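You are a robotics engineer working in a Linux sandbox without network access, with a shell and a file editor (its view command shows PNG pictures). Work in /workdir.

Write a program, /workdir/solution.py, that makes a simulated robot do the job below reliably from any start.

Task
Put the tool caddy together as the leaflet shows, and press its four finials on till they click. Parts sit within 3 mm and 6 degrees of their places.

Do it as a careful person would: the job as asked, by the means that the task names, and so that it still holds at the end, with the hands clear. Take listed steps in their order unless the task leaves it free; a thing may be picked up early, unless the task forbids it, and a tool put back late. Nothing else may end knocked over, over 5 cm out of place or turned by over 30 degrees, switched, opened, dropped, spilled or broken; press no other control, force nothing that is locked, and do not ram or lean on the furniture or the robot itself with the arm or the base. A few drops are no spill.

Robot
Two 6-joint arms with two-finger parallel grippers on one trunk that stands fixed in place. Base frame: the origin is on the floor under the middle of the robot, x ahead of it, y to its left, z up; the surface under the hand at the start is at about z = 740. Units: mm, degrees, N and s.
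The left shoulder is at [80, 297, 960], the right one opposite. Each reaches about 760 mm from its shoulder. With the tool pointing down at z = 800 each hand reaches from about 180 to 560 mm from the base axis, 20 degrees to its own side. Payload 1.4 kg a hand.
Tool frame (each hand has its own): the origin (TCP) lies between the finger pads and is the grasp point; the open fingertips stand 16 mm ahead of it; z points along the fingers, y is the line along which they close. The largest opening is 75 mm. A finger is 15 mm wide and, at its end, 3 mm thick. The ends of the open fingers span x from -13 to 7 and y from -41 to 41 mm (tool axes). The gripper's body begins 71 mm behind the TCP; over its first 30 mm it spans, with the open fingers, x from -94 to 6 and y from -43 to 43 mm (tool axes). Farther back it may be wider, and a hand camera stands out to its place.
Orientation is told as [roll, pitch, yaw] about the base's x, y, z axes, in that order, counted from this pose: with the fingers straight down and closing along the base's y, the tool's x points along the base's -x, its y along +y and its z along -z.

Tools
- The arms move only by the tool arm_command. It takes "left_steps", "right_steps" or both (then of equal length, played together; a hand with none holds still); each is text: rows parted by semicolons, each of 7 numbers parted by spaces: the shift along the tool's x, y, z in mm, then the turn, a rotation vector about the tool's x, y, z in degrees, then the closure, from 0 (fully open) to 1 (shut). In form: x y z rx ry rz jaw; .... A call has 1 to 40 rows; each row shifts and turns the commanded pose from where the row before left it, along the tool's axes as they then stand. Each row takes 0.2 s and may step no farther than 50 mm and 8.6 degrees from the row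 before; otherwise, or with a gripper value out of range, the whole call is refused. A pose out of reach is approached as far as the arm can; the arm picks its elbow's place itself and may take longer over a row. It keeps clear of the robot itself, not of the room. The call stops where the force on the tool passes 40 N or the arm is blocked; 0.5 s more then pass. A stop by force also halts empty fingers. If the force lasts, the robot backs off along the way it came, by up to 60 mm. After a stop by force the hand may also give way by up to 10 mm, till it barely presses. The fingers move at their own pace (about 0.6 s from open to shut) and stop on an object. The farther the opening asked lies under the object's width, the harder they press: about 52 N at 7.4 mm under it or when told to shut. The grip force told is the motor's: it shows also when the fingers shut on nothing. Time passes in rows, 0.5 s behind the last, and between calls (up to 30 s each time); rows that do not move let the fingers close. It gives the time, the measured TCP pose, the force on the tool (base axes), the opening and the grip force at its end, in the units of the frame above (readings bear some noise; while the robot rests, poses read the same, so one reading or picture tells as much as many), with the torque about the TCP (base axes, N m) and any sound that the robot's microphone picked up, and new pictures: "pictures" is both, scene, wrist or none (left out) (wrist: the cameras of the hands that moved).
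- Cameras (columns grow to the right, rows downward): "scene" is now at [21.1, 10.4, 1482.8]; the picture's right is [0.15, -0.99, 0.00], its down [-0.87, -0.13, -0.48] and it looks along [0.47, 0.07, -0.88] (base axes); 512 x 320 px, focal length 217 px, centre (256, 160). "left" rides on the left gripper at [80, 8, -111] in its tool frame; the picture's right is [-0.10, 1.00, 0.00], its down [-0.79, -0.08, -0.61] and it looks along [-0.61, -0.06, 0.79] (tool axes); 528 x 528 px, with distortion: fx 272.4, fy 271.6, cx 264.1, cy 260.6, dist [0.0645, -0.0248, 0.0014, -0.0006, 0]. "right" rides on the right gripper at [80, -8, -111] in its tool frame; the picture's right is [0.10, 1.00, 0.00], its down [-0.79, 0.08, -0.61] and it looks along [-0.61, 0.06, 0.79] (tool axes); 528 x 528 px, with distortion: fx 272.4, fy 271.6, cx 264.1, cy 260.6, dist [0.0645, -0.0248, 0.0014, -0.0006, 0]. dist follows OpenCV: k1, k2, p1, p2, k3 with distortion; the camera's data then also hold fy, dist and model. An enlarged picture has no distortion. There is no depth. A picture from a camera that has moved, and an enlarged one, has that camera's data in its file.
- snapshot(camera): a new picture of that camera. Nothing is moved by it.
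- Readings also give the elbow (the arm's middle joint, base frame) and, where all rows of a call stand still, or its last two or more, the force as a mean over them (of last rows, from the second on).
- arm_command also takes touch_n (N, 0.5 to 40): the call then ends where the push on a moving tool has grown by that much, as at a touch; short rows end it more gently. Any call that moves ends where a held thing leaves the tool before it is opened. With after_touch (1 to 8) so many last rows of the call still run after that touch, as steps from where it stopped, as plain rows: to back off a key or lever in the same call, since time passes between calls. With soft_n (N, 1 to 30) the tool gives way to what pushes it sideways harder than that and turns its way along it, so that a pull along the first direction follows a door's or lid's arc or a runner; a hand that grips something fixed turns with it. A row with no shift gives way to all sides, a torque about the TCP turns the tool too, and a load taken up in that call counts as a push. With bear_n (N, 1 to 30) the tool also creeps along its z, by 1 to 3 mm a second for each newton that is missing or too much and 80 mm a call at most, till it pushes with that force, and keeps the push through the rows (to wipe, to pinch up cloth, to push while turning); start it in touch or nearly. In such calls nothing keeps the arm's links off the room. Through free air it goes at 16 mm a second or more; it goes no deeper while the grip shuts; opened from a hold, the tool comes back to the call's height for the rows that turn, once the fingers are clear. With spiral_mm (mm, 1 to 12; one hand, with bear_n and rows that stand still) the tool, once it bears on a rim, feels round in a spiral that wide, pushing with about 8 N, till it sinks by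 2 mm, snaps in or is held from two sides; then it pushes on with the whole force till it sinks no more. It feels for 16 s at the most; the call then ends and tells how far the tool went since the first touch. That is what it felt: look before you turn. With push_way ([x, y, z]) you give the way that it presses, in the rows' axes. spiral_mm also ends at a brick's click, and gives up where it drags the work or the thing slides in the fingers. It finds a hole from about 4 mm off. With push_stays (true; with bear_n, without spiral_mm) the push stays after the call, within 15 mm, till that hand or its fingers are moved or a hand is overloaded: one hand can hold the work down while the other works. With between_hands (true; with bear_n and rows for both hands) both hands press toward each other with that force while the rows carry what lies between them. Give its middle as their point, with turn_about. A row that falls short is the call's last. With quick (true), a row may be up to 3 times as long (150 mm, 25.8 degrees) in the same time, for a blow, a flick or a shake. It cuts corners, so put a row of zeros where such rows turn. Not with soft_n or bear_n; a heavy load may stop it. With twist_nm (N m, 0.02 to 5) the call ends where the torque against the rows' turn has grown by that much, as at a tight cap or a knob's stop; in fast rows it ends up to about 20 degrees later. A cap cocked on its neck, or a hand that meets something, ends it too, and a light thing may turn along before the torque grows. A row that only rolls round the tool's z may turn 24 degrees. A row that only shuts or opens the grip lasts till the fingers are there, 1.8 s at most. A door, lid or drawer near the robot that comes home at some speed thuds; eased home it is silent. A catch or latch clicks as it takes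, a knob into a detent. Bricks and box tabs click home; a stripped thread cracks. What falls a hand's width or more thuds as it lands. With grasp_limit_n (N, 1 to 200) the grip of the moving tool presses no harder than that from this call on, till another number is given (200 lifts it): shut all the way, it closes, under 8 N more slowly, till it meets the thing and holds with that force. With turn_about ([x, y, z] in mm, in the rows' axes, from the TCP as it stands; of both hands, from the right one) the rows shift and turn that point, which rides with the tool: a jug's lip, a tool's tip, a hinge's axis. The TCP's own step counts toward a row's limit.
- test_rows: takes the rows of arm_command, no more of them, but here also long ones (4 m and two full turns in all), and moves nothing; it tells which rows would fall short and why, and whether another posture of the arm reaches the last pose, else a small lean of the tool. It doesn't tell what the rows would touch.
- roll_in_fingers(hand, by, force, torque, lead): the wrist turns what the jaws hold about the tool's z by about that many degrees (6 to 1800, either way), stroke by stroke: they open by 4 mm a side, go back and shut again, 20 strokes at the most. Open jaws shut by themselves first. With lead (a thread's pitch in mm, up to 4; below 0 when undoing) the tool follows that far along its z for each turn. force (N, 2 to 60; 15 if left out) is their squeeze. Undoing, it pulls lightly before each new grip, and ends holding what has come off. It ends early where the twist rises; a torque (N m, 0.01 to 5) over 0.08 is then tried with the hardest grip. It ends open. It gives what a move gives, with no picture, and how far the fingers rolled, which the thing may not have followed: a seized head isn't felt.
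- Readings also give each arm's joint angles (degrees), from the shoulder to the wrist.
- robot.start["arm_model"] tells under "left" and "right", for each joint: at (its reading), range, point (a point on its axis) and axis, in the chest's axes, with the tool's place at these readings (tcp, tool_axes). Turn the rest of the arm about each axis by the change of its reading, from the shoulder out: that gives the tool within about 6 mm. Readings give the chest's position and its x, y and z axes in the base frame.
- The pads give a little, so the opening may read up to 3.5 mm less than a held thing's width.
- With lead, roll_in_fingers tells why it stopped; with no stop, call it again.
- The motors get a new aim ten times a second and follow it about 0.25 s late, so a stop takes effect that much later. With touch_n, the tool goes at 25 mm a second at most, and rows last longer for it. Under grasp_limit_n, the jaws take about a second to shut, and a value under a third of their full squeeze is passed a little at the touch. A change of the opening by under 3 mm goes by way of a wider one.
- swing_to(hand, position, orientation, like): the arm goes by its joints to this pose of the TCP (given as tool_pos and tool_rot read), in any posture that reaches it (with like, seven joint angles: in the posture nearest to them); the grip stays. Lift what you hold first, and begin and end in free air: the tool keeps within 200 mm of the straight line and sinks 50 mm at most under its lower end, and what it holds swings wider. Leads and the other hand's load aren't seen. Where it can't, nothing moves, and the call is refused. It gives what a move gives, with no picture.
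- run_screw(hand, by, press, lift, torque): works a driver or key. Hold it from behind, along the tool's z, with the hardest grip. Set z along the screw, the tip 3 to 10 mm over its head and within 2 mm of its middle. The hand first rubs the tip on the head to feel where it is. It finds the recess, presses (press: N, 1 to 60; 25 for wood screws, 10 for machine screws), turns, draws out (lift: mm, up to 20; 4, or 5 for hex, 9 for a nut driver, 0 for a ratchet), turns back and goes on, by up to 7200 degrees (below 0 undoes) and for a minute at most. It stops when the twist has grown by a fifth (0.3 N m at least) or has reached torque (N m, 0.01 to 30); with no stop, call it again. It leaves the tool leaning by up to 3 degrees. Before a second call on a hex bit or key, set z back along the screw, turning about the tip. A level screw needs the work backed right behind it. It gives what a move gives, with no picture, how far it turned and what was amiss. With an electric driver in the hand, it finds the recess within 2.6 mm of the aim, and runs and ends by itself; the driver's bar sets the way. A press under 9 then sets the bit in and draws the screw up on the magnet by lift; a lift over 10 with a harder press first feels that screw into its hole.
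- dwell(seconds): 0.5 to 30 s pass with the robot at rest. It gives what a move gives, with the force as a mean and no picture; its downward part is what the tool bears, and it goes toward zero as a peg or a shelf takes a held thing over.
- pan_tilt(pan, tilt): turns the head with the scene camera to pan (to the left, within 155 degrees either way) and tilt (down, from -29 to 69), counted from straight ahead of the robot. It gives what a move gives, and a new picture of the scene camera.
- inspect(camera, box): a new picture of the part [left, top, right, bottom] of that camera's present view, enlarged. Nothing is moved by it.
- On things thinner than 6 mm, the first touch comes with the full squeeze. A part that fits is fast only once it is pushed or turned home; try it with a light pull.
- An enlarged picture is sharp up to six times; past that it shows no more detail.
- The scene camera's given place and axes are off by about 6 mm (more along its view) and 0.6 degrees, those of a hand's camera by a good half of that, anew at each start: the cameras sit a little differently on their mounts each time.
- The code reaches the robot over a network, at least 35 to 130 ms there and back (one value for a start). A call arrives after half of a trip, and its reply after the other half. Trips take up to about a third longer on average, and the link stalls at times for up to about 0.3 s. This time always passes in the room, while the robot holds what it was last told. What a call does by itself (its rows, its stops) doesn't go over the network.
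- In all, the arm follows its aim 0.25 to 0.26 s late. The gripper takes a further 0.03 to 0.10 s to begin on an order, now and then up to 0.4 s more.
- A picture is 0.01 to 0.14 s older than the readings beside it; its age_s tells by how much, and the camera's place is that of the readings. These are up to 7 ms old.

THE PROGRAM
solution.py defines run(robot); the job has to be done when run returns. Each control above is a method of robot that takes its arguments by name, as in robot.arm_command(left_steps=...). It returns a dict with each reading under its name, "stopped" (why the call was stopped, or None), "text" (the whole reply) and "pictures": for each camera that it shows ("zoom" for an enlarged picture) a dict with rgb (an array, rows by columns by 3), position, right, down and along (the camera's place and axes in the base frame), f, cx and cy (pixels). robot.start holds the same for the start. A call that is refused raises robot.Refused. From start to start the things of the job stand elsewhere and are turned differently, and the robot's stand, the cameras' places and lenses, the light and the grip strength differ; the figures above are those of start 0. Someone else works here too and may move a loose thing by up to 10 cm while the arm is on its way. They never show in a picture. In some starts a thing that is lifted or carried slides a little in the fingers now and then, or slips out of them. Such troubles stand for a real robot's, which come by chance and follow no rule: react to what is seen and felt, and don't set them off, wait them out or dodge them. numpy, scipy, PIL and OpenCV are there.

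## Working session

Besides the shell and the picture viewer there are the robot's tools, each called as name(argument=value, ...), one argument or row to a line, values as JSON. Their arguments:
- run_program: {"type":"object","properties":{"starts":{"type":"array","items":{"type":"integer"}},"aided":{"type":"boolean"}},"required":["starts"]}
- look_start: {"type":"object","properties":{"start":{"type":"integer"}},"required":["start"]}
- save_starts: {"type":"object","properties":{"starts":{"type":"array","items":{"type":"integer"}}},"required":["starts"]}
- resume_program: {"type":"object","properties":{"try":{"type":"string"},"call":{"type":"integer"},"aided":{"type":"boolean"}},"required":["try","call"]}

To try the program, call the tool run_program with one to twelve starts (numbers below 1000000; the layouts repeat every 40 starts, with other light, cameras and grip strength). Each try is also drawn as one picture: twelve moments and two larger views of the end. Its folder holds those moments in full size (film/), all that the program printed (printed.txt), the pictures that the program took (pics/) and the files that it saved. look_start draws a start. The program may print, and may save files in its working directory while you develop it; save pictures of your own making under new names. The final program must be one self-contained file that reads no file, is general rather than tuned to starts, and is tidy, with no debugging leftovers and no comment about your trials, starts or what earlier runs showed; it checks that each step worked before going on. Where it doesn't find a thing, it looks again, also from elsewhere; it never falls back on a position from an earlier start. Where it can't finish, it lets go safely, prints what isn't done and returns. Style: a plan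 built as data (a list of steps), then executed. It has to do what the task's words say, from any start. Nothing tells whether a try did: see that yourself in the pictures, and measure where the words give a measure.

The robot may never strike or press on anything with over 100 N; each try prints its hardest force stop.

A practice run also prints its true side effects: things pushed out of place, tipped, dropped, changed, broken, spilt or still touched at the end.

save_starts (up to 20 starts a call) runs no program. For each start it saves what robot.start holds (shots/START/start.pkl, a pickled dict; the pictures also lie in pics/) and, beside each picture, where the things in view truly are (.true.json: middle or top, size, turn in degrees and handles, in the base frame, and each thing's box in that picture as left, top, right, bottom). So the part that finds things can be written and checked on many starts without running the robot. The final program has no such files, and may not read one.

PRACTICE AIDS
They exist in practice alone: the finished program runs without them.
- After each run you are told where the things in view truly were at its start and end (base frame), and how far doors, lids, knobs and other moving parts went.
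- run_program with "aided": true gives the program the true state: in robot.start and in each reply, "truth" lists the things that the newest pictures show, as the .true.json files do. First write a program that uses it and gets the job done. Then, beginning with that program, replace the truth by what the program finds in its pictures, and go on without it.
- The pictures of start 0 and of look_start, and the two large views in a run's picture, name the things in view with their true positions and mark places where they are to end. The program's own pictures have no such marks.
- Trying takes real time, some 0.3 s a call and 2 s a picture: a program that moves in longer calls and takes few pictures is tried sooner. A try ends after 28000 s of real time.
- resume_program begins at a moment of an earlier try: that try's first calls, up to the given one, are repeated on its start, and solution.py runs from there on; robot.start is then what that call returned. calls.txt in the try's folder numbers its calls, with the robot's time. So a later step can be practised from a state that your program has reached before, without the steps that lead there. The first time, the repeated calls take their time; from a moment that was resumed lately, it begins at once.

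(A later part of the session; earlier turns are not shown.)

```bash
cd /workdir; ls; wc -l src/*.py; diff -rq src src_028; ./build.sh final; wc -l solution.py; cat build.sh; cat dev/spy.py
```

```text
__pycache__
build.sh
cal
dev
lay.py
lg.sh
pics
runs
shots
solution.py
src
src_024
src_028
start0
  111 src/a_math.py
  165 src/b_shapes.py
  238 src/c_vision.py
  109 src/d_belief.py
  237 src/e_arm.py
   97 src/f_ground.py
   88 src/g_kinds.py
  236 src/h_bench.py
  144 src/i_choice.py
  142 src/j_room.py
  262 src/k_hands.py
  137 src/z_run.py
 1966 total
1969 solution.py
1969 solution.py
#!/bin/bash
# build.sh final | dev | <experiment file>
cd /workdir
join() { for f in "$@"; do cat $f; echo; echo; done; }
case $1 in
 final) join src/[a-z]_*.py | grep -v -E '(^ *| and |: )say\(' | sed -e :a -e '/^\n*$/{$d;N;ba' -e '}' > solution.py;;
 dev) join src/[a-z]_*.py dev/spy.py > solution.py;;
 *) join src/[a-z]_*.py $1 dev/spy.py > solution.py;;
esac
python -m py_compile solution.py && wc -l solution.py
# ---- development only ----
import pickle, time, traceback
np.set_printoptions(precision=2, suppress=True, linewidth=200)
LOG = {'calls': [], 'obs': [], 'lines': [], 'data': []}
def say(*a):
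    t = LOG['calls'][-1][2].get('t') if LOG['calls'] else 0
    LOG['lines'].append(f"[{len(LOG['calls'])}] " + ' '.join(str(np.round(x, 2)) if isinstance(x, (float, np.ndarray)) else str(x) for x in a))
class Spy:
    def __init__(s, robot): s._r = robot; s.start = robot.start; s.Refused = robot.Refused
    def __getattr__(s, name):
        f = getattr(s._r, name)
        def call(**k):
            if LOG['calls'] and len(LOG['calls']) > globals().get('MOST_CALLS', 880): raise Enough()
            r = f(**k)
            LOG['calls'].append((name, k, {a: b for a, b in r.items() if a not in ('pictures',)}))
            for c, p in (r.get('pictures') or {}).items(): p['id'] = LOG['pics'] = LOG.get('pics', -1) + 1
            if r.get('stopped'): say('STOPPED', r['stopped'])
            return r
        return call
_View_init = View.__init__
def _init(self, picture):
    _View_init(self, picture); self.id = picture.get('id')
View.__init__ = _init
_observe = observe
def observe(looks, body, others, along=(), *a, **k):
    camera = list(looks)[0]; before = body.frame(); eyes0 = [c.frame() for c in looks for v in looks[c]]; t0 = time.process_time()
    score = _observe(looks, body, others, along, *a, **k)
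    rel = inv(inv(eyes0[0]) @ before) @ inv(camera.frame()) @ body.frame()
    LOG['obs'].append(dict(n=len(LOG['calls']), ids=[v.id for c in looks for v in looks[c]], cam=camera.name, eyes0=eyes0, eyes=[c.frame() for c in looks for v in looks[c]], before=before, score=score,
        things=[(b.name, b.frame()) for b in (body, *along)], others=[(b.name, b.frame(), getattr(b, 'opening', None)) for b in others]))
    say(f"obs{len(LOG['obs'])-1}", '+'.join(c.name[0] for c in looks), body.name, f"s={score:.2f}", rel[:3, 3].round(1), turn_of(rel).round(1), f"{time.process_time()-t0:.1f}s")
    return score
class Enough(BaseException): pass
_take_stock = take_stock
def take_stock(bench, _=None):
    LOG['stocks'] = LOG.get('stocks', 0) + 1
    if LOG['stocks'] > globals().get('MOST_STOCKS', 4): raise Enough()
    _take_stock(bench)
_run = run
def run(robot):
    t0 = time.time()
    try: _run(Spy(robot))
    except Enough: print('ENOUGH')
    except Exception: say(traceback.format_exc()); print(traceback.format_exc()[-900:])
    finally:
        pickle.dump(LOG, open('log.pkl', 'wb')); open('log.txt', 'w').write('\n'.join(LOG['lines']) + '\n')
        print('real %.0f s, calls %d' % (time.time() - t0, len(LOG['calls'])))
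```

```bash
cd /workdir; cat src/a_math.py src/b_shapes.py src/c_vision.py
```

```text
import contextlib
import dataclasses
import functools
import itertools

import cv2
import numpy as np
from scipy.spatial import ConvexHull, cKDTree
from scipy.spatial.transform import Rotation

# ----------------------------------------------------------------------------
# Poses (4 x 4, mm and degrees) and the arm's kinematics
# ----------------------------------------------------------------------------

TABLE_Z = 740.0
DOWN = np.diag([-1.0, 1.0, -1.0])
SIDE = {"left": 1, "right": -1}
JOINT_LOW = np.array([-148.0, -88.0, 20.0, -88.0, 2.0, -118.0])
JOINT_HIGH = np.array([173.0, 118.0, 175.0, 88.0, 178.0, 118.0])
UPPER_ARM, FOREARM, WRIST_LINK = 264.0, np.array([245.0, 0.0, 60.0]), 74.0
TCP_FROM_WRIST = np.array([44.0, 0.0, 166.3])
inv = np.linalg.inv
norm = np.linalg.norm


def turn(vector):
    return cv2.Rodrigues(np.radians(np.asarray(vector, float)))[0]


def turn_of(matrix):
    return Rotation.from_matrix(matrix[:3, :3]).as_rotvec(degrees=True)


def pose(place=(0, 0, 0), axes=np.eye(3)):
    result = np.eye(4)
    result[:3, :3], result[:3, 3] = axes, place
    return result


def shift(x=0.0, y=0.0, z=0.0):
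    return pose((x, y, z))


def flat(x, y, z, yaw):
    return pose((x, y, z), turn((0, 0, yaw)))


def spin(x=0.0, y=0.0, z=0.0):
    return pose(axes=turn((x, y, z)))


def yaw_of(frame):
    return np.degrees(np.arctan2(frame[1, 0] - frame[0, 1], frame[0, 0] + frame[1, 1]))


def tilt_of(frame):
    return np.degrees(np.arccos(np.clip(frame[2, 2], -1, 1)))


def wrap(angle, period=360.0):
    return (angle + period / 2) % period - period / 2


def carry(frame, points):
    return np.asarray(points, float) @ frame[:3, :3].T + frame[:3, 3]


def blend(start, end, share):
    twist = turn_of(start[:3, :3].T @ end[:3, :3])
    return pose(start[:3, 3] + share * (end[:3, 3] - start[:3, 3]), start[:3, :3] @ turn(share * twist))


def tool_pose(place, roll_pitch_yaw=(0, 0, 0)):
    return pose(place, Rotation.from_euler("xyz", roll_pitch_yaw, degrees=True).as_matrix() @ DOWN)


def joint_frames(arm, q):
    """The frames behind each of the six joints, and the tool's."""
    s = SIDE[arm]
    links = [pose((60, 300 * s, 960), turn((0, 0, -s * q[0]))), pose((20, 0, 0), turn((0, q[1], 0))),
             pose((0, 0, UPPER_ARM), turn((0, q[2] - 90, 0))), pose(FOREARM, turn((0, q[3] - 90, 0))),
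             pose((0, 0, -WRIST_LINK), turn((s * (q[4] - 90), 0, 0))), spin(z=s * q[5]),
             pose(DOWN @ TCP_FROM_WRIST, DOWN)]
    return list(itertools.accumulate(links, np.matmul))


def forward(arm, q):
    return joint_frames(arm, q)[-1]


def inverse(arm, tool, longest=2000.0):
    """Joint angles for one tool pose or many, elbow up; a pose is drawn in till the arm is at most `longest`."""
    s = SIDE[arm]
    x, y, z = np.moveaxis(tool[..., :3, 3] - tool[..., :3, :3] @ TCP_FROM_WRIST - (60, 300 * s, 960), -1, 0)
    azimuth = np.arctan2(y, x)
    cos, sin = np.cos(azimuth), np.sin(azimuth)
    across = [cos * tool[..., 1, k] - sin * tool[..., 0, k] for k in range(3)]
    pitch = np.arctan2(-cos * tool[..., 0, 2] - sin * tool[..., 1, 2], -tool[..., 2, 2])
    roll, yaw = np.arcsin(np.clip(across[2], -1, 1)), np.arctan2(-across[0], across[1])
    out, up = np.hypot(x, y) - 20 + WRIST_LINK * np.sin(pitch), z + WRIST_LINK * np.cos(pitch)
    out = np.minimum(out, np.sqrt(np.maximum(longest ** 2 - up ** 2, 0)))
    a, b, c = UPPER_ARM, norm(FOREARM), np.hypot(out, up)
    q2 = np.arctan2(out, up) - np.arccos(np.clip((a * a + c * c - b * b) / (2 * a * c), -1, 1))
    q3 = np.arccos(np.clip((c * c - a * a - b * b) / (2 * a * b), -1, 1)) + np.arctan2(FOREARM[2], FOREARM[0])
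    return np.degrees(np.stack([-s * azimuth, q2, q3, pitch + np.pi - q2 - q3, np.pi / 2 + s * roll, s * yaw], -1))


def joint_room(q):
    """Degrees left to the nearest joint limit; 2 mm that the arm can still stretch count as one."""
    length = (UPPER_ARM + norm(FOREARM)) * np.cos(np.radians(q[..., 2] - 13.8) / 2)
    return np.minimum(np.minimum(q - JOINT_LOW, JOINT_HIGH - q).min(-1), (512 - length) / 2)
# ----------------------------------------------------------------------------
# The shapes of the parts
# ----------------------------------------------------------------------------

POST_X, POST_Y, SLOT_X = 83.0, 53.0, 28.0


class Shape:
    """A rigid thing: convex blocks that hide what lies behind them, and edges to look for."""

    def __init__(self, blocks, edges=(), rounds=(), halo=0.0):
        self.blocks = [np.array(block, float) for block in blocks]
        hulls = [ConvexHull(block) for block in self.blocks]
        planes = [np.unique(hull.equations.round(6), axis=0) for hull in hulls]
        most = max(map(len, planes))
        planes = np.array([p[np.arange(most) % len(p)] for p in planes])
        self.normals, self.offsets, self.halo = planes[..., :3], -planes[..., 3], halo
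        self.edges = np.array(edges, float).reshape(-1, 2, 3)
        self.rounds = rounds
        self.corners = np.concatenate(self.blocks)
        self.middle = (self.corners.min(0) + self.corners.max(0)) / 2
        self.radius = norm(self.corners - self.middle, axis=1).max()
        wire = np.concatenate([np.linspace(a, b, int(norm(b - a) / (6 + self.radius / 25)) + 2)
                               for hull in hulls for face in hull.simplices for a, b in loop(hull.points[face])])
        self.wire = wire[np.unique((wire / 4).round(), axis=0, return_index=True)[1]]

    def distance(self, points):
        """How far points (in the shape's own frame) lie outside it, at least."""
        heights = (self.normals.reshape(-1, 3) @ points.T).reshape(self.offsets.shape + (-1,))
        return (heights - self.offsets[..., None]).max(1).min(0)

    def edges_from(self, eye):
        """The straight edges, and the outlines of the turned pieces (lists of radius, height) seen from the eye."""
        edges = [self.edges]
        for profile in self.rounds:
            points = turned(profile, 48)
            along = points.mean(0) - eye
            across = np.linalg.svd(along[None])[2][1:]
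            outline = points[ConvexHull((points - eye) @ across.T / ((points - eye) @ along)[:, None]).vertices]
            kept = [outline[0]]
            for point in outline[1:]:
                if norm(point - kept[-1]) > profile[0][0] / 4:
                    kept.append(point)
            edges.append(loop(kept))
        return np.concatenate(edges)


def box(x0, x1, y0, y1, z0, z1):
    return list(itertools.product((x0, x1), (y0, y1), (z0, z1)))


def rectangle(x0, x1, y0, y1):
    return [(x0, y0), (x1, y0), (x1, y1), (x0, y1)]


def loop(points):
    return list(zip(points, list(points[1:]) + list(points[:1])))


def upright(outline, z0, z1):
    """The edges of an outline in x and y, drawn up along z."""
    low, high = ([(x, y, z) for x, y in outline] for z in (z0, z1))
    return loop(low) + loop(high) + list(zip(low, high))


def turned(profile, sides):
    angles = np.arange(sides) * 2 * np.pi / sides
    return np.array([(r * np.cos(a), r * np.sin(a), z) for r, z in profile for a in angles])


def make_base():
    """Its origin is the middle of its top."""
    edges = upright(rectangle(-102, 102, -72, 72), -16, 0)
    for x, y in itertools.product((-POST_X, POST_X), (-POST_Y, POST_Y)):
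        edges += loop([(a, b, 0) for a, b in rectangle(x - 7.5, x + 7.5, y - 7.5, y + 7.5)])
    for x in (-SLOT_X, SLOT_X):
        edges += loop([(a, b, 0) for a, b in rectangle(x - 3.75, x + 3.75, -50.75, 50.75)])
    return Shape([box(-102, 102, -72, 72, -16, 0)], edges)


def make_post(w=10.95, g=3.65, d=5, h=70, r=4, top=81):
    """Its origin is the middle of its shoulder; the grooves face +x and +y."""
    outline = [(-w, -w), (w, -w), (w, -g), (d, -g), (d, g), (w, g), (w, w), (g, w), (g, d), (-g, d), (-g, w), (-w, w)]
    dowel = [(r, h), (r, top - 1), (r - 1, top)]
    blocks = [box(-w, d, -w, d, 0, h), box(-w, w, -w, -g, 0, h), box(-w, -g, -w, w, 0, h), box(g, w, g, w, 0, h),
              turned(dowel, 8)]
    return Shape(blocks, upright(outline, 0, h), [dowel])


def make_board(outline, pieces, hole=()):
    """A 6 mm board from its outline and convex pieces in x and z; its origin is the middle of its lower edge."""
    edges = [edge for line in (outline, hole) for y in (-3, 3) for edge in loop([(x, y, z) for x, z in line])]
    edges += [((x, -3, z), (x, 3, z)) for x, z in outline]
    return Shape([[(x, y, z) for x, z in piece for y in (-3, 3)] for piece in pieces], edges)


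def mirrored(half):
    return half + [(-x, z) for x, z in half[::-1]]


def make_panel(half, height=69.9):
    return make_board(rectangle(-half, half, 0, height), [rectangle(-half, half, 0, height)])


def make_divider(half=49.4, height=61.8, n=3.65, floor=33, c=1.5):
    side = [(half, 0), (half, height), (n + c, height), (n, height - c)]
    sides = [[(s * x, z) for x, z in side + [(n, 0)]] for s in (1, -1)]
    return make_board(mirrored(side + [(n, floor)]), sides + [rectangle(-n, n, 0, floor)])


def make_handle(half=79, z1=70.3, x2=56.8, z2=110.9, x3=50.2, z3=118.3, x4=38.2, top=122, n=3.75, nz=27, hx=30.5, h0=84.7, h1=105):
    rim = [(half, 0), (half, z1), (x2, z2), (x3, z3), (x4, top)]
    foot = [(SLOT_X - n, 0), (SLOT_X - n, nz), (SLOT_X + n, nz), (SLOT_X + n, 0)]
    r, middle = (h1 - h0) / 2, (h1 + h0) / 2
    hole = [(hx + r * np.sin(a), middle - r * np.cos(a)) for a in np.linspace(0, np.pi, 7)]
    sides = [[(s * x, z) for x, z in rim[:4] + [(hx + r, z3), (hx + r, 0)]] for s in (1, -1)]
    middles = [rectangle(-hx - r, hx + r, nz, h0), rectangle(-x4, x4, h1, top), rectangle(n - SLOT_X, SLOT_X - n, 0, nz)]
    return make_board(mirrored(foot + rim), sides + middles, mirrored(hole))


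def make_rack(half_x, half_y, slots=()):
    """Its origin is the middle of its top."""
    rims = [((-half_x, y + side, 0), (half_x, y + side, 0)) for y in slots for side in (-3.75, 3.75)]
    return Shape([box(-half_x, half_x, -half_y, half_y, -20, 0)],
                 upright(rectangle(-half_x, half_x, -half_y, half_y), -20, 0) + rims)


def make_finial():
    """Its origin is the middle of its foot."""
    bead = [(12.5, 0), (13, 1.5), (13, 7.8), (11, 8.5)]
    dome = [(11 * np.cos(a), 14 + 11 * np.sin(a)) for a in np.radians(np.arange(-30, 90, 12))]
    return Shape([turned(bead, 12) * (0.98, 0.98, 1), turned(dome[::2], 8) * (0.96, 0.96, 1)], (), [bead + dome])


@functools.cache
def make_hand(opening, whole=False):
    """The gripper in the tool's frame; the whole of it has the wrist and the camera too."""
    tip = [(x, t, 16) for x in (5.5, -6.5) for t in (0, 3)]
    knee = [(x, t, -13) for x in (5.5, -33) for t in (0, 8)]
    heel = [(x, t, -44) for x in (0, -66) for t in (2, 28)]
    root = [(x, t, -71) for x in (0, -90) for t in (2, 32)]
    fingers = [[(x, s * (opening / 2 + t), z) for x, t, z in a + b]
               for s in (1, -1) for a, b in ((tip, knee), (knee, heel), (heel, root))]
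    rest = [box(-80, -8, -40, 40, -250, -101), box(-8, 103, -26, 26, -150, -102)] if whole else []
    return Shape(fingers + [box(-94, 6, -50, 50, -101, -64)] + rest, halo=0.8)


def make_open_fingers():
    """The edges of the open fingers that the hand's own camera sees."""
    lines = [[(5.23, 2.95, 14.78), (5.48, 7.84, -13.33), (-0.46, 27.95, -44.22)], [(5.23, -0.3, 15.18), (5.23, 3.25, 15.18)],
             [(-6.74, 0, 13.64), (-18.0, 0, 1.23), (-57.22, 3.3, -37.65)]]
    lines = [[(x, s * (37.5 + t), z) for x, t, z in line] for line in lines for s in (1, -1)]
    return Shape([box(-94, 6, -50, 50, -101, -64)], [pair for line in lines for pair in zip(line, line[1:])])


def clearance(mine, solids, enough=30.0):
    """The least distance between some solids, each a (shape, pose), and others; `enough` if it is more."""
    least = enough
    for (a, at_a), (b, at_b) in itertools.product(mine, solids):
        if norm(carry(at_a, a.middle) - carry(at_b, b.middle)) < a.radius + b.radius + least:
            between = inv(at_b) @ at_a
            for shape, points in ((b, carry(between, a.wire)), (a, carry(inv(between), b.wire))):
                points = points[norm(points - shape.middle, axis=1) < shape.radius + least]
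                least = min(least, shape.distance(points).min()) if len(points) else least
    return least
# ----------------------------------------------------------------------------
# Fitting the parts' edges to pictures
# ----------------------------------------------------------------------------

GAMMA = 1.9


class View:
    """One picture with its camera; `frame` is where the camera is believed to be."""

    def __init__(self, picture):
        self.rgb = picture["rgb"].astype(np.float32)
        self.f = np.array([picture["f"], picture.get("fy", picture["f"])])
        self.centre = np.array([picture["cx"], picture["cy"]]) - 0.5
        self.dist = picture.get("dist")
        axes = np.array([picture["right"], picture["down"], picture["along"]]).T
        self.frame = pose(picture["position"], Rotation.from_matrix(axes).as_matrix())
        self.size = np.array(self.rgb.shape[1::-1])
        self.level = self.rgb / max(np.percentile(self.rgb.mean(2), 70), 30.0)
        self.light = cv2.GaussianBlur(self.level ** GAMMA, (0, 0), 0.6)
        self._strength = {}

    def pixels(self, points):
        local = (points - self.frame[:3, 3]) @ self.frame[:3, :3]
        xy = local[..., :2] / np.maximum(local[..., 2:], 1e-3)
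        if self.dist is not None:
            k1, k2, p1, p2 = self.dist[:4]
            x, y = xy[..., 0], xy[..., 1]
            r2 = np.minimum(x * x + y * y, 2.5)
            grow = 1 + r2 * (k1 + k2 * r2)
            xy = np.stack([x * grow + 2 * p1 * x * y + p2 * (r2 + 2 * x * x),
                           y * grow + 2 * p2 * x * y + p1 * (r2 + 2 * y * y)], -1)
        return xy * self.f + self.centre

    def on_level(self, pixels, z):
        """Where the rays through these pixels meet the level plane at height z."""
        xy = (np.asarray(pixels, float).reshape(-1, 2) - self.centre) / self.f
        if self.dist is not None:
            xy = cv2.undistortPoints(xy[:, None], np.eye(3), np.asarray(self.dist, float))[:, 0]
        rays = np.c_[xy, np.ones(len(xy))] @ self.frame[:3, :3].T
        return self.frame[:3, 3] + rays * ((z - self.frame[2, 3]) / np.minimum(rays[:, 2:], -1e-6))

    def inside(self, pixels, margin=3):
        return ((pixels >= margin) & (pixels <= self.size - 1 - margin)).all(-1)

    def colours(self, pixels):
        grid = np.ascontiguousarray(pixels.reshape(len(pixels), -1, 2), np.float32)
        found = cv2.remap(self.light, grid, None, cv2.INTER_CUBIC,
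                          borderMode=cv2.BORDER_REPLICATE)
        return found.reshape(pixels.shape[:-1] + (-1,))

    def strength(self, spread):
        """For eight directions, how much of an edge there is within `spread` pixels."""
        if 0 not in self._strength:
            soft = cv2.GaussianBlur(np.sqrt(self.level) * 110, (0, 0), 0.9)
            gx, gy = (cv2.Sobel(soft, cv2.CV_32F, dx, 1 - dx, scale=0.125) for dx in (1, 0))
            xx, xy, yy = (gx * gx).sum(2), (gx * gy).sum(2), (gy * gy).sum(2)
            maps = [np.sqrt(np.maximum(xx * c * c + 2 * xy * c * s + yy * s * s, 0))
                    for c, s in ((np.cos(a), np.sin(a)) for a in np.arange(8) * np.pi / 8)]
            maps = [np.maximum(maps[k] - 1.5 * maps[(k + 4) % 8], 0) ** 2 for k in range(8)]
            self._strength[0] = [(m / (m + 12.0)).astype(np.float32) for m in maps]
        if spread not in self._strength:
            disc = cv2.getStructuringElement(cv2.MORPH_ELLIPSE, (2 * int(spread / 2 + 0.5) + 1,) * 2)
            maps = np.array([cv2.GaussianBlur(cv2.dilate(m, disc), (0, 0), spread / 2) for m in self._strength[0]])
            maps[:, [0, -1]] = maps[:, :, [0, -1]] = 0.15
            self._strength[spread] = maps
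        return self._strength[spread]


def hidden(eye, points, things, grow=-0.12):
    """Which points lie behind any of the things, each a (shape, pose), seen from the eye."""
    result = np.zeros(len(points), bool)
    for shape, frame in things:
        back = inv(frame)
        start, rays = carry(back, eye), (points - eye) @ frame[:3, :3]
        gap = shape.offsets + grow + shape.halo - shape.normals @ start
        rate = (rays @ shape.normals.reshape(-1, 3).T).reshape((len(points),) + gap.shape)
        share = gap / np.where(np.abs(rate) < 1e-9, 1e-9, rate)
        enter = np.where(rate < 0, share, 0.0).max(2)
        leave = np.where(rate >= 0, share, 1.0).min(2)
        result |= (enter < np.minimum(leave, 1.0)).any(1)
    return result


def edge_samples(view, things, others):
    """Points on the visible edges of the things (the closer, the shorter an edge), with their pixel normals."""
    eye = view.frame[:3, 3]
    points, ways = [], []
    for shape, frame in things:
        ends = carry(frame, shape.edges_from(carry(inv(frame), eye)))
        span = ends[:, 1] - ends[:, 0]
        length = np.minimum(norm(np.diff(view.pixels(ends), axis=1)[:, 0], axis=1), 1500)
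        spacing = np.maximum(length ** 0.8 / 6, 1.0)
        count = np.maximum(((length - 2) / spacing).astype(int), length > 2.5)
        edge = np.repeat(np.arange(len(ends)), count)
        rank = np.arange(len(edge)) - np.repeat(np.cumsum(count) - count, count)
        share = 0.5 + (rank - (count[edge] - 1) / 2) * spacing[edge] / length[edge]
        points.append(ends[edge, 0] + span[edge] * share[:, None])
        ways.append(span[edge] / norm(span[edge], axis=1, keepdims=True))
    points, ways = np.concatenate(points), np.concatenate(ways)
    keep = view.inside(view.pixels(points), 4) & ((points - eye) @ view.frame[:3, 2] > 20)
    points, ways = points[keep], ways[keep]
    keep = ~hidden(eye, points, list(things) + list(others))
    points, ways = points[keep], ways[keep]
    along = view.pixels(points + 0.1 * ways) - view.pixels(points)
    along /= np.maximum(norm(along, axis=1, keepdims=True), 1e-9)
    return points, along[:, ::-1] * (1, -1)


def twists_of(frame):
    """The motions along a frame's axes by 1 mm, and about them by 1 degree, as columns of (shift, turn)."""
    axes = np.radians(frame[:3, :3])
    return np.block([[frame[:3, :3], np.cross(frame[:3, 3], axes.T).T], [np.zeros((3, 3)), axes]])


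def motions(twists):
    """Rigid motions for rows of (shift, turn in radians) about the origin."""
    v, w = twists[:, :3], twists[:, 3:]
    angle = np.maximum(norm(w, axis=1, keepdims=True), 1e-9)
    result = np.tile(np.eye(4), (len(twists), 1, 1))
    result[:, :3, :3] = Rotation.from_rotvec(w).as_matrix()
    result[:, :3, 3] = (v + (1 - np.cos(angle)) / angle ** 2 * np.cross(w, v)
                        + (angle - np.sin(angle)) / angle ** 3 * np.cross(w, np.cross(w, v)))
    return result


def pixel_rates(view, points, normals, basis):
    """Pixels across each edge for one unit of each free motion."""
    step = 1e-3 * (basis[:3].T[:, None] + np.cross(basis[3:].T[:, None], points))
    return ((view.pixels(points + step) - view.pixels(points)) * normals).sum(-1).T * 1e3


def edge_offsets(view, points, normals, reach):
    """How far off each point the picture shows an edge (sub-pixel), and how clear that edge is."""
    across = np.arange(-reach - 1.5, reach + 1.51, 0.5)
    centres = view.pixels(points)[:, None] + normals[:, None] * across[:, None]
    along = (normals[:, ::-1] * (1, -1))[:, None]
    profile = sum(view.colours(centres + k * along) for k in (-1.0, 0.0, 1.0)) / 3
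    slope = norm(profile[:, 2:] - profile[:, :-2], axis=2)
    level = np.maximum(profile[:, 1:-1], 0.004) ** (1 / GAMMA)
    contrast = 110 * norm(level[:, 2:] - level[:, :-2], axis=2)
    across = across[2:-2]
    left, middle, right = slope[:, :-2], slope[:, 1:-1], slope[:, 2:]
    clear = contrast ** 2 / (contrast ** 2 + 6.0 ** 2)
    merit = ((middle >= left) & (middle > right)) * clear * contrast ** 0.25 / (1 + (across / (0.5 * reach)) ** 2)
    pick = np.arange(len(points)), merit.argmax(1)
    bend = np.minimum(left[pick] - 2 * middle[pick] + right[pick], -1e-6)
    offset = across[pick[1]] + np.clip(0.25 * (left[pick] - right[pick]) / bend, -0.25, 0.25)
    return offset, clear[pick] * (merit[pick] > 0)


@dataclasses.dataclass
class Sight:
    """A view, what else may hide the things in it, and the motions that they may have before its camera."""
    view: View
    others: list
    basis: np.ndarray

    def motion(self, amounts):
        return motions((self.basis @ amounts)[None])[0]


@dataclasses.dataclass
class Fit:
    """How much of each motion brings the things onto the pictures, how sure that is, and how well they match."""
    amounts: np.ndarray = None
    spread: np.ndarray = None
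    score: float = 0.0


def refine(sights, things, amounts, reaches=(4, 3, 2, 2)):
    """Robust least squares on the edges."""
    for reach in reaches:
        rates, offsets, weights = [], [], []
        for sight in sights:
            moved = [(shape, sight.motion(amounts) @ frame) for shape, frame in things]
            points, normals = edge_samples(sight.view, moved, sight.others)
            if len(points):
                offset, clear = edge_offsets(sight.view, points, normals, reach)
                rates.append(pixel_rates(sight.view, points, normals, sight.basis))
                offsets.append(offset)
                weights.append(clear)
        if sum(map(len, offsets)) < 8:
            return Fit(amounts)
        rates, offsets, clear = np.concatenate(rates), np.concatenate(offsets), np.concatenate(weights)
        step = np.zeros(len(amounts))
        for width in np.geomspace(reach / 2, max(reach / 6, 0.4), 6):
            weight = 2.0 * clear / (1 + ((offsets - rates @ step) / width) ** 2) ** 2
            information = rates.T @ (rates * weight[:, None]) + np.eye(len(amounts))
            step = np.linalg.solve(information, rates.T @ (weight * offsets) - amounts)
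        amounts = amounts + step
    return Fit(amounts, inv(information), float(np.mean(clear * np.exp(-0.5 * ((offsets - rates @ step) / 0.7) ** 2))))


def fit_things(sights, things, draws=2500, finalists=3):
    """Searches the free motions for the best match of the things' edges, coarse to fine."""
    random = np.random.default_rng(0)
    samples, rates = [], []
    for sight in sights:
        points, normals = edge_samples(sight.view, things, sight.others)
        if len(points):
            keep = random.permutation(len(points))[:160 // min(len(sights), 2)]
            points, normals = points[keep], normals[keep]
            bins = np.round(np.arctan2(normals[:, 1], normals[:, 0]) / (np.pi / 8)).astype(int) % 8
            samples.append((sight, points, bins))
            rates.append(pixel_rates(sight.view, points, normals, sight.basis))
    if sum(map(len, rates)) < 8:
        return Fit()
    rates = np.concatenate(rates)
    power, modes = np.linalg.eigh(rates.T @ rates / len(rates))
    power, size = np.maximum(power, 1e-9), len(power)

    def merit(amounts, spread):
        total = 0.0
        for sight, points, bins in samples:
            moves = motions(amounts @ sight.basis.T)
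            at = sight.view.pixels(points @ moves[:, :3, :3].transpose(0, 2, 1) + moves[:, None, :3, 3])
            at = np.clip(np.round(at), 0, sight.view.size - 1).astype(int)
            total = total + sight.view.strength(spread)[bins, at[..., 1], at[..., 0]].sum(1)
        return total / len(rates) - 0.003 * (amounts ** 2).sum(1)

    def best_apart(amounts, spread, count):
        amounts = amounts[np.argsort(-merit(amounts, spread))[:count * 25]]
        seen, chosen = amounts @ modes * np.sqrt(power), [0]
        for k in range(1, len(amounts)):
            if len(chosen) < count and norm(seen[chosen] - seen[k], axis=1).min() > spread:
                chosen.append(k)
        return amounts[chosen]

    spreads = [s for s in (12, 6, 3) if s < np.sqrt(power.max()) * 0.9] + [1.5]
    pool = np.vstack([np.zeros(size), random.normal(size=(draws, size)) * 1.2])
    for spread in spreads:
        for count, scale in ((30, 0.7), (10, 0.4)):
            pool = best_apart(pool, spread, count)
            jitter = random.normal(size=(count * 40, size)) / np.sqrt(2 + power / (scale * spread) ** 2) @ modes.T
            pool = np.vstack([pool, pool[np.arange(len(jitter)) % len(pool)] + jitter])
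    fits = [refine(sights, things, start) for start in best_apart(pool, 1.5, finalists)]
    return max(fits, key=lambda fit: fit.score - 0.003 * (fit.amounts ** 2).sum())
```

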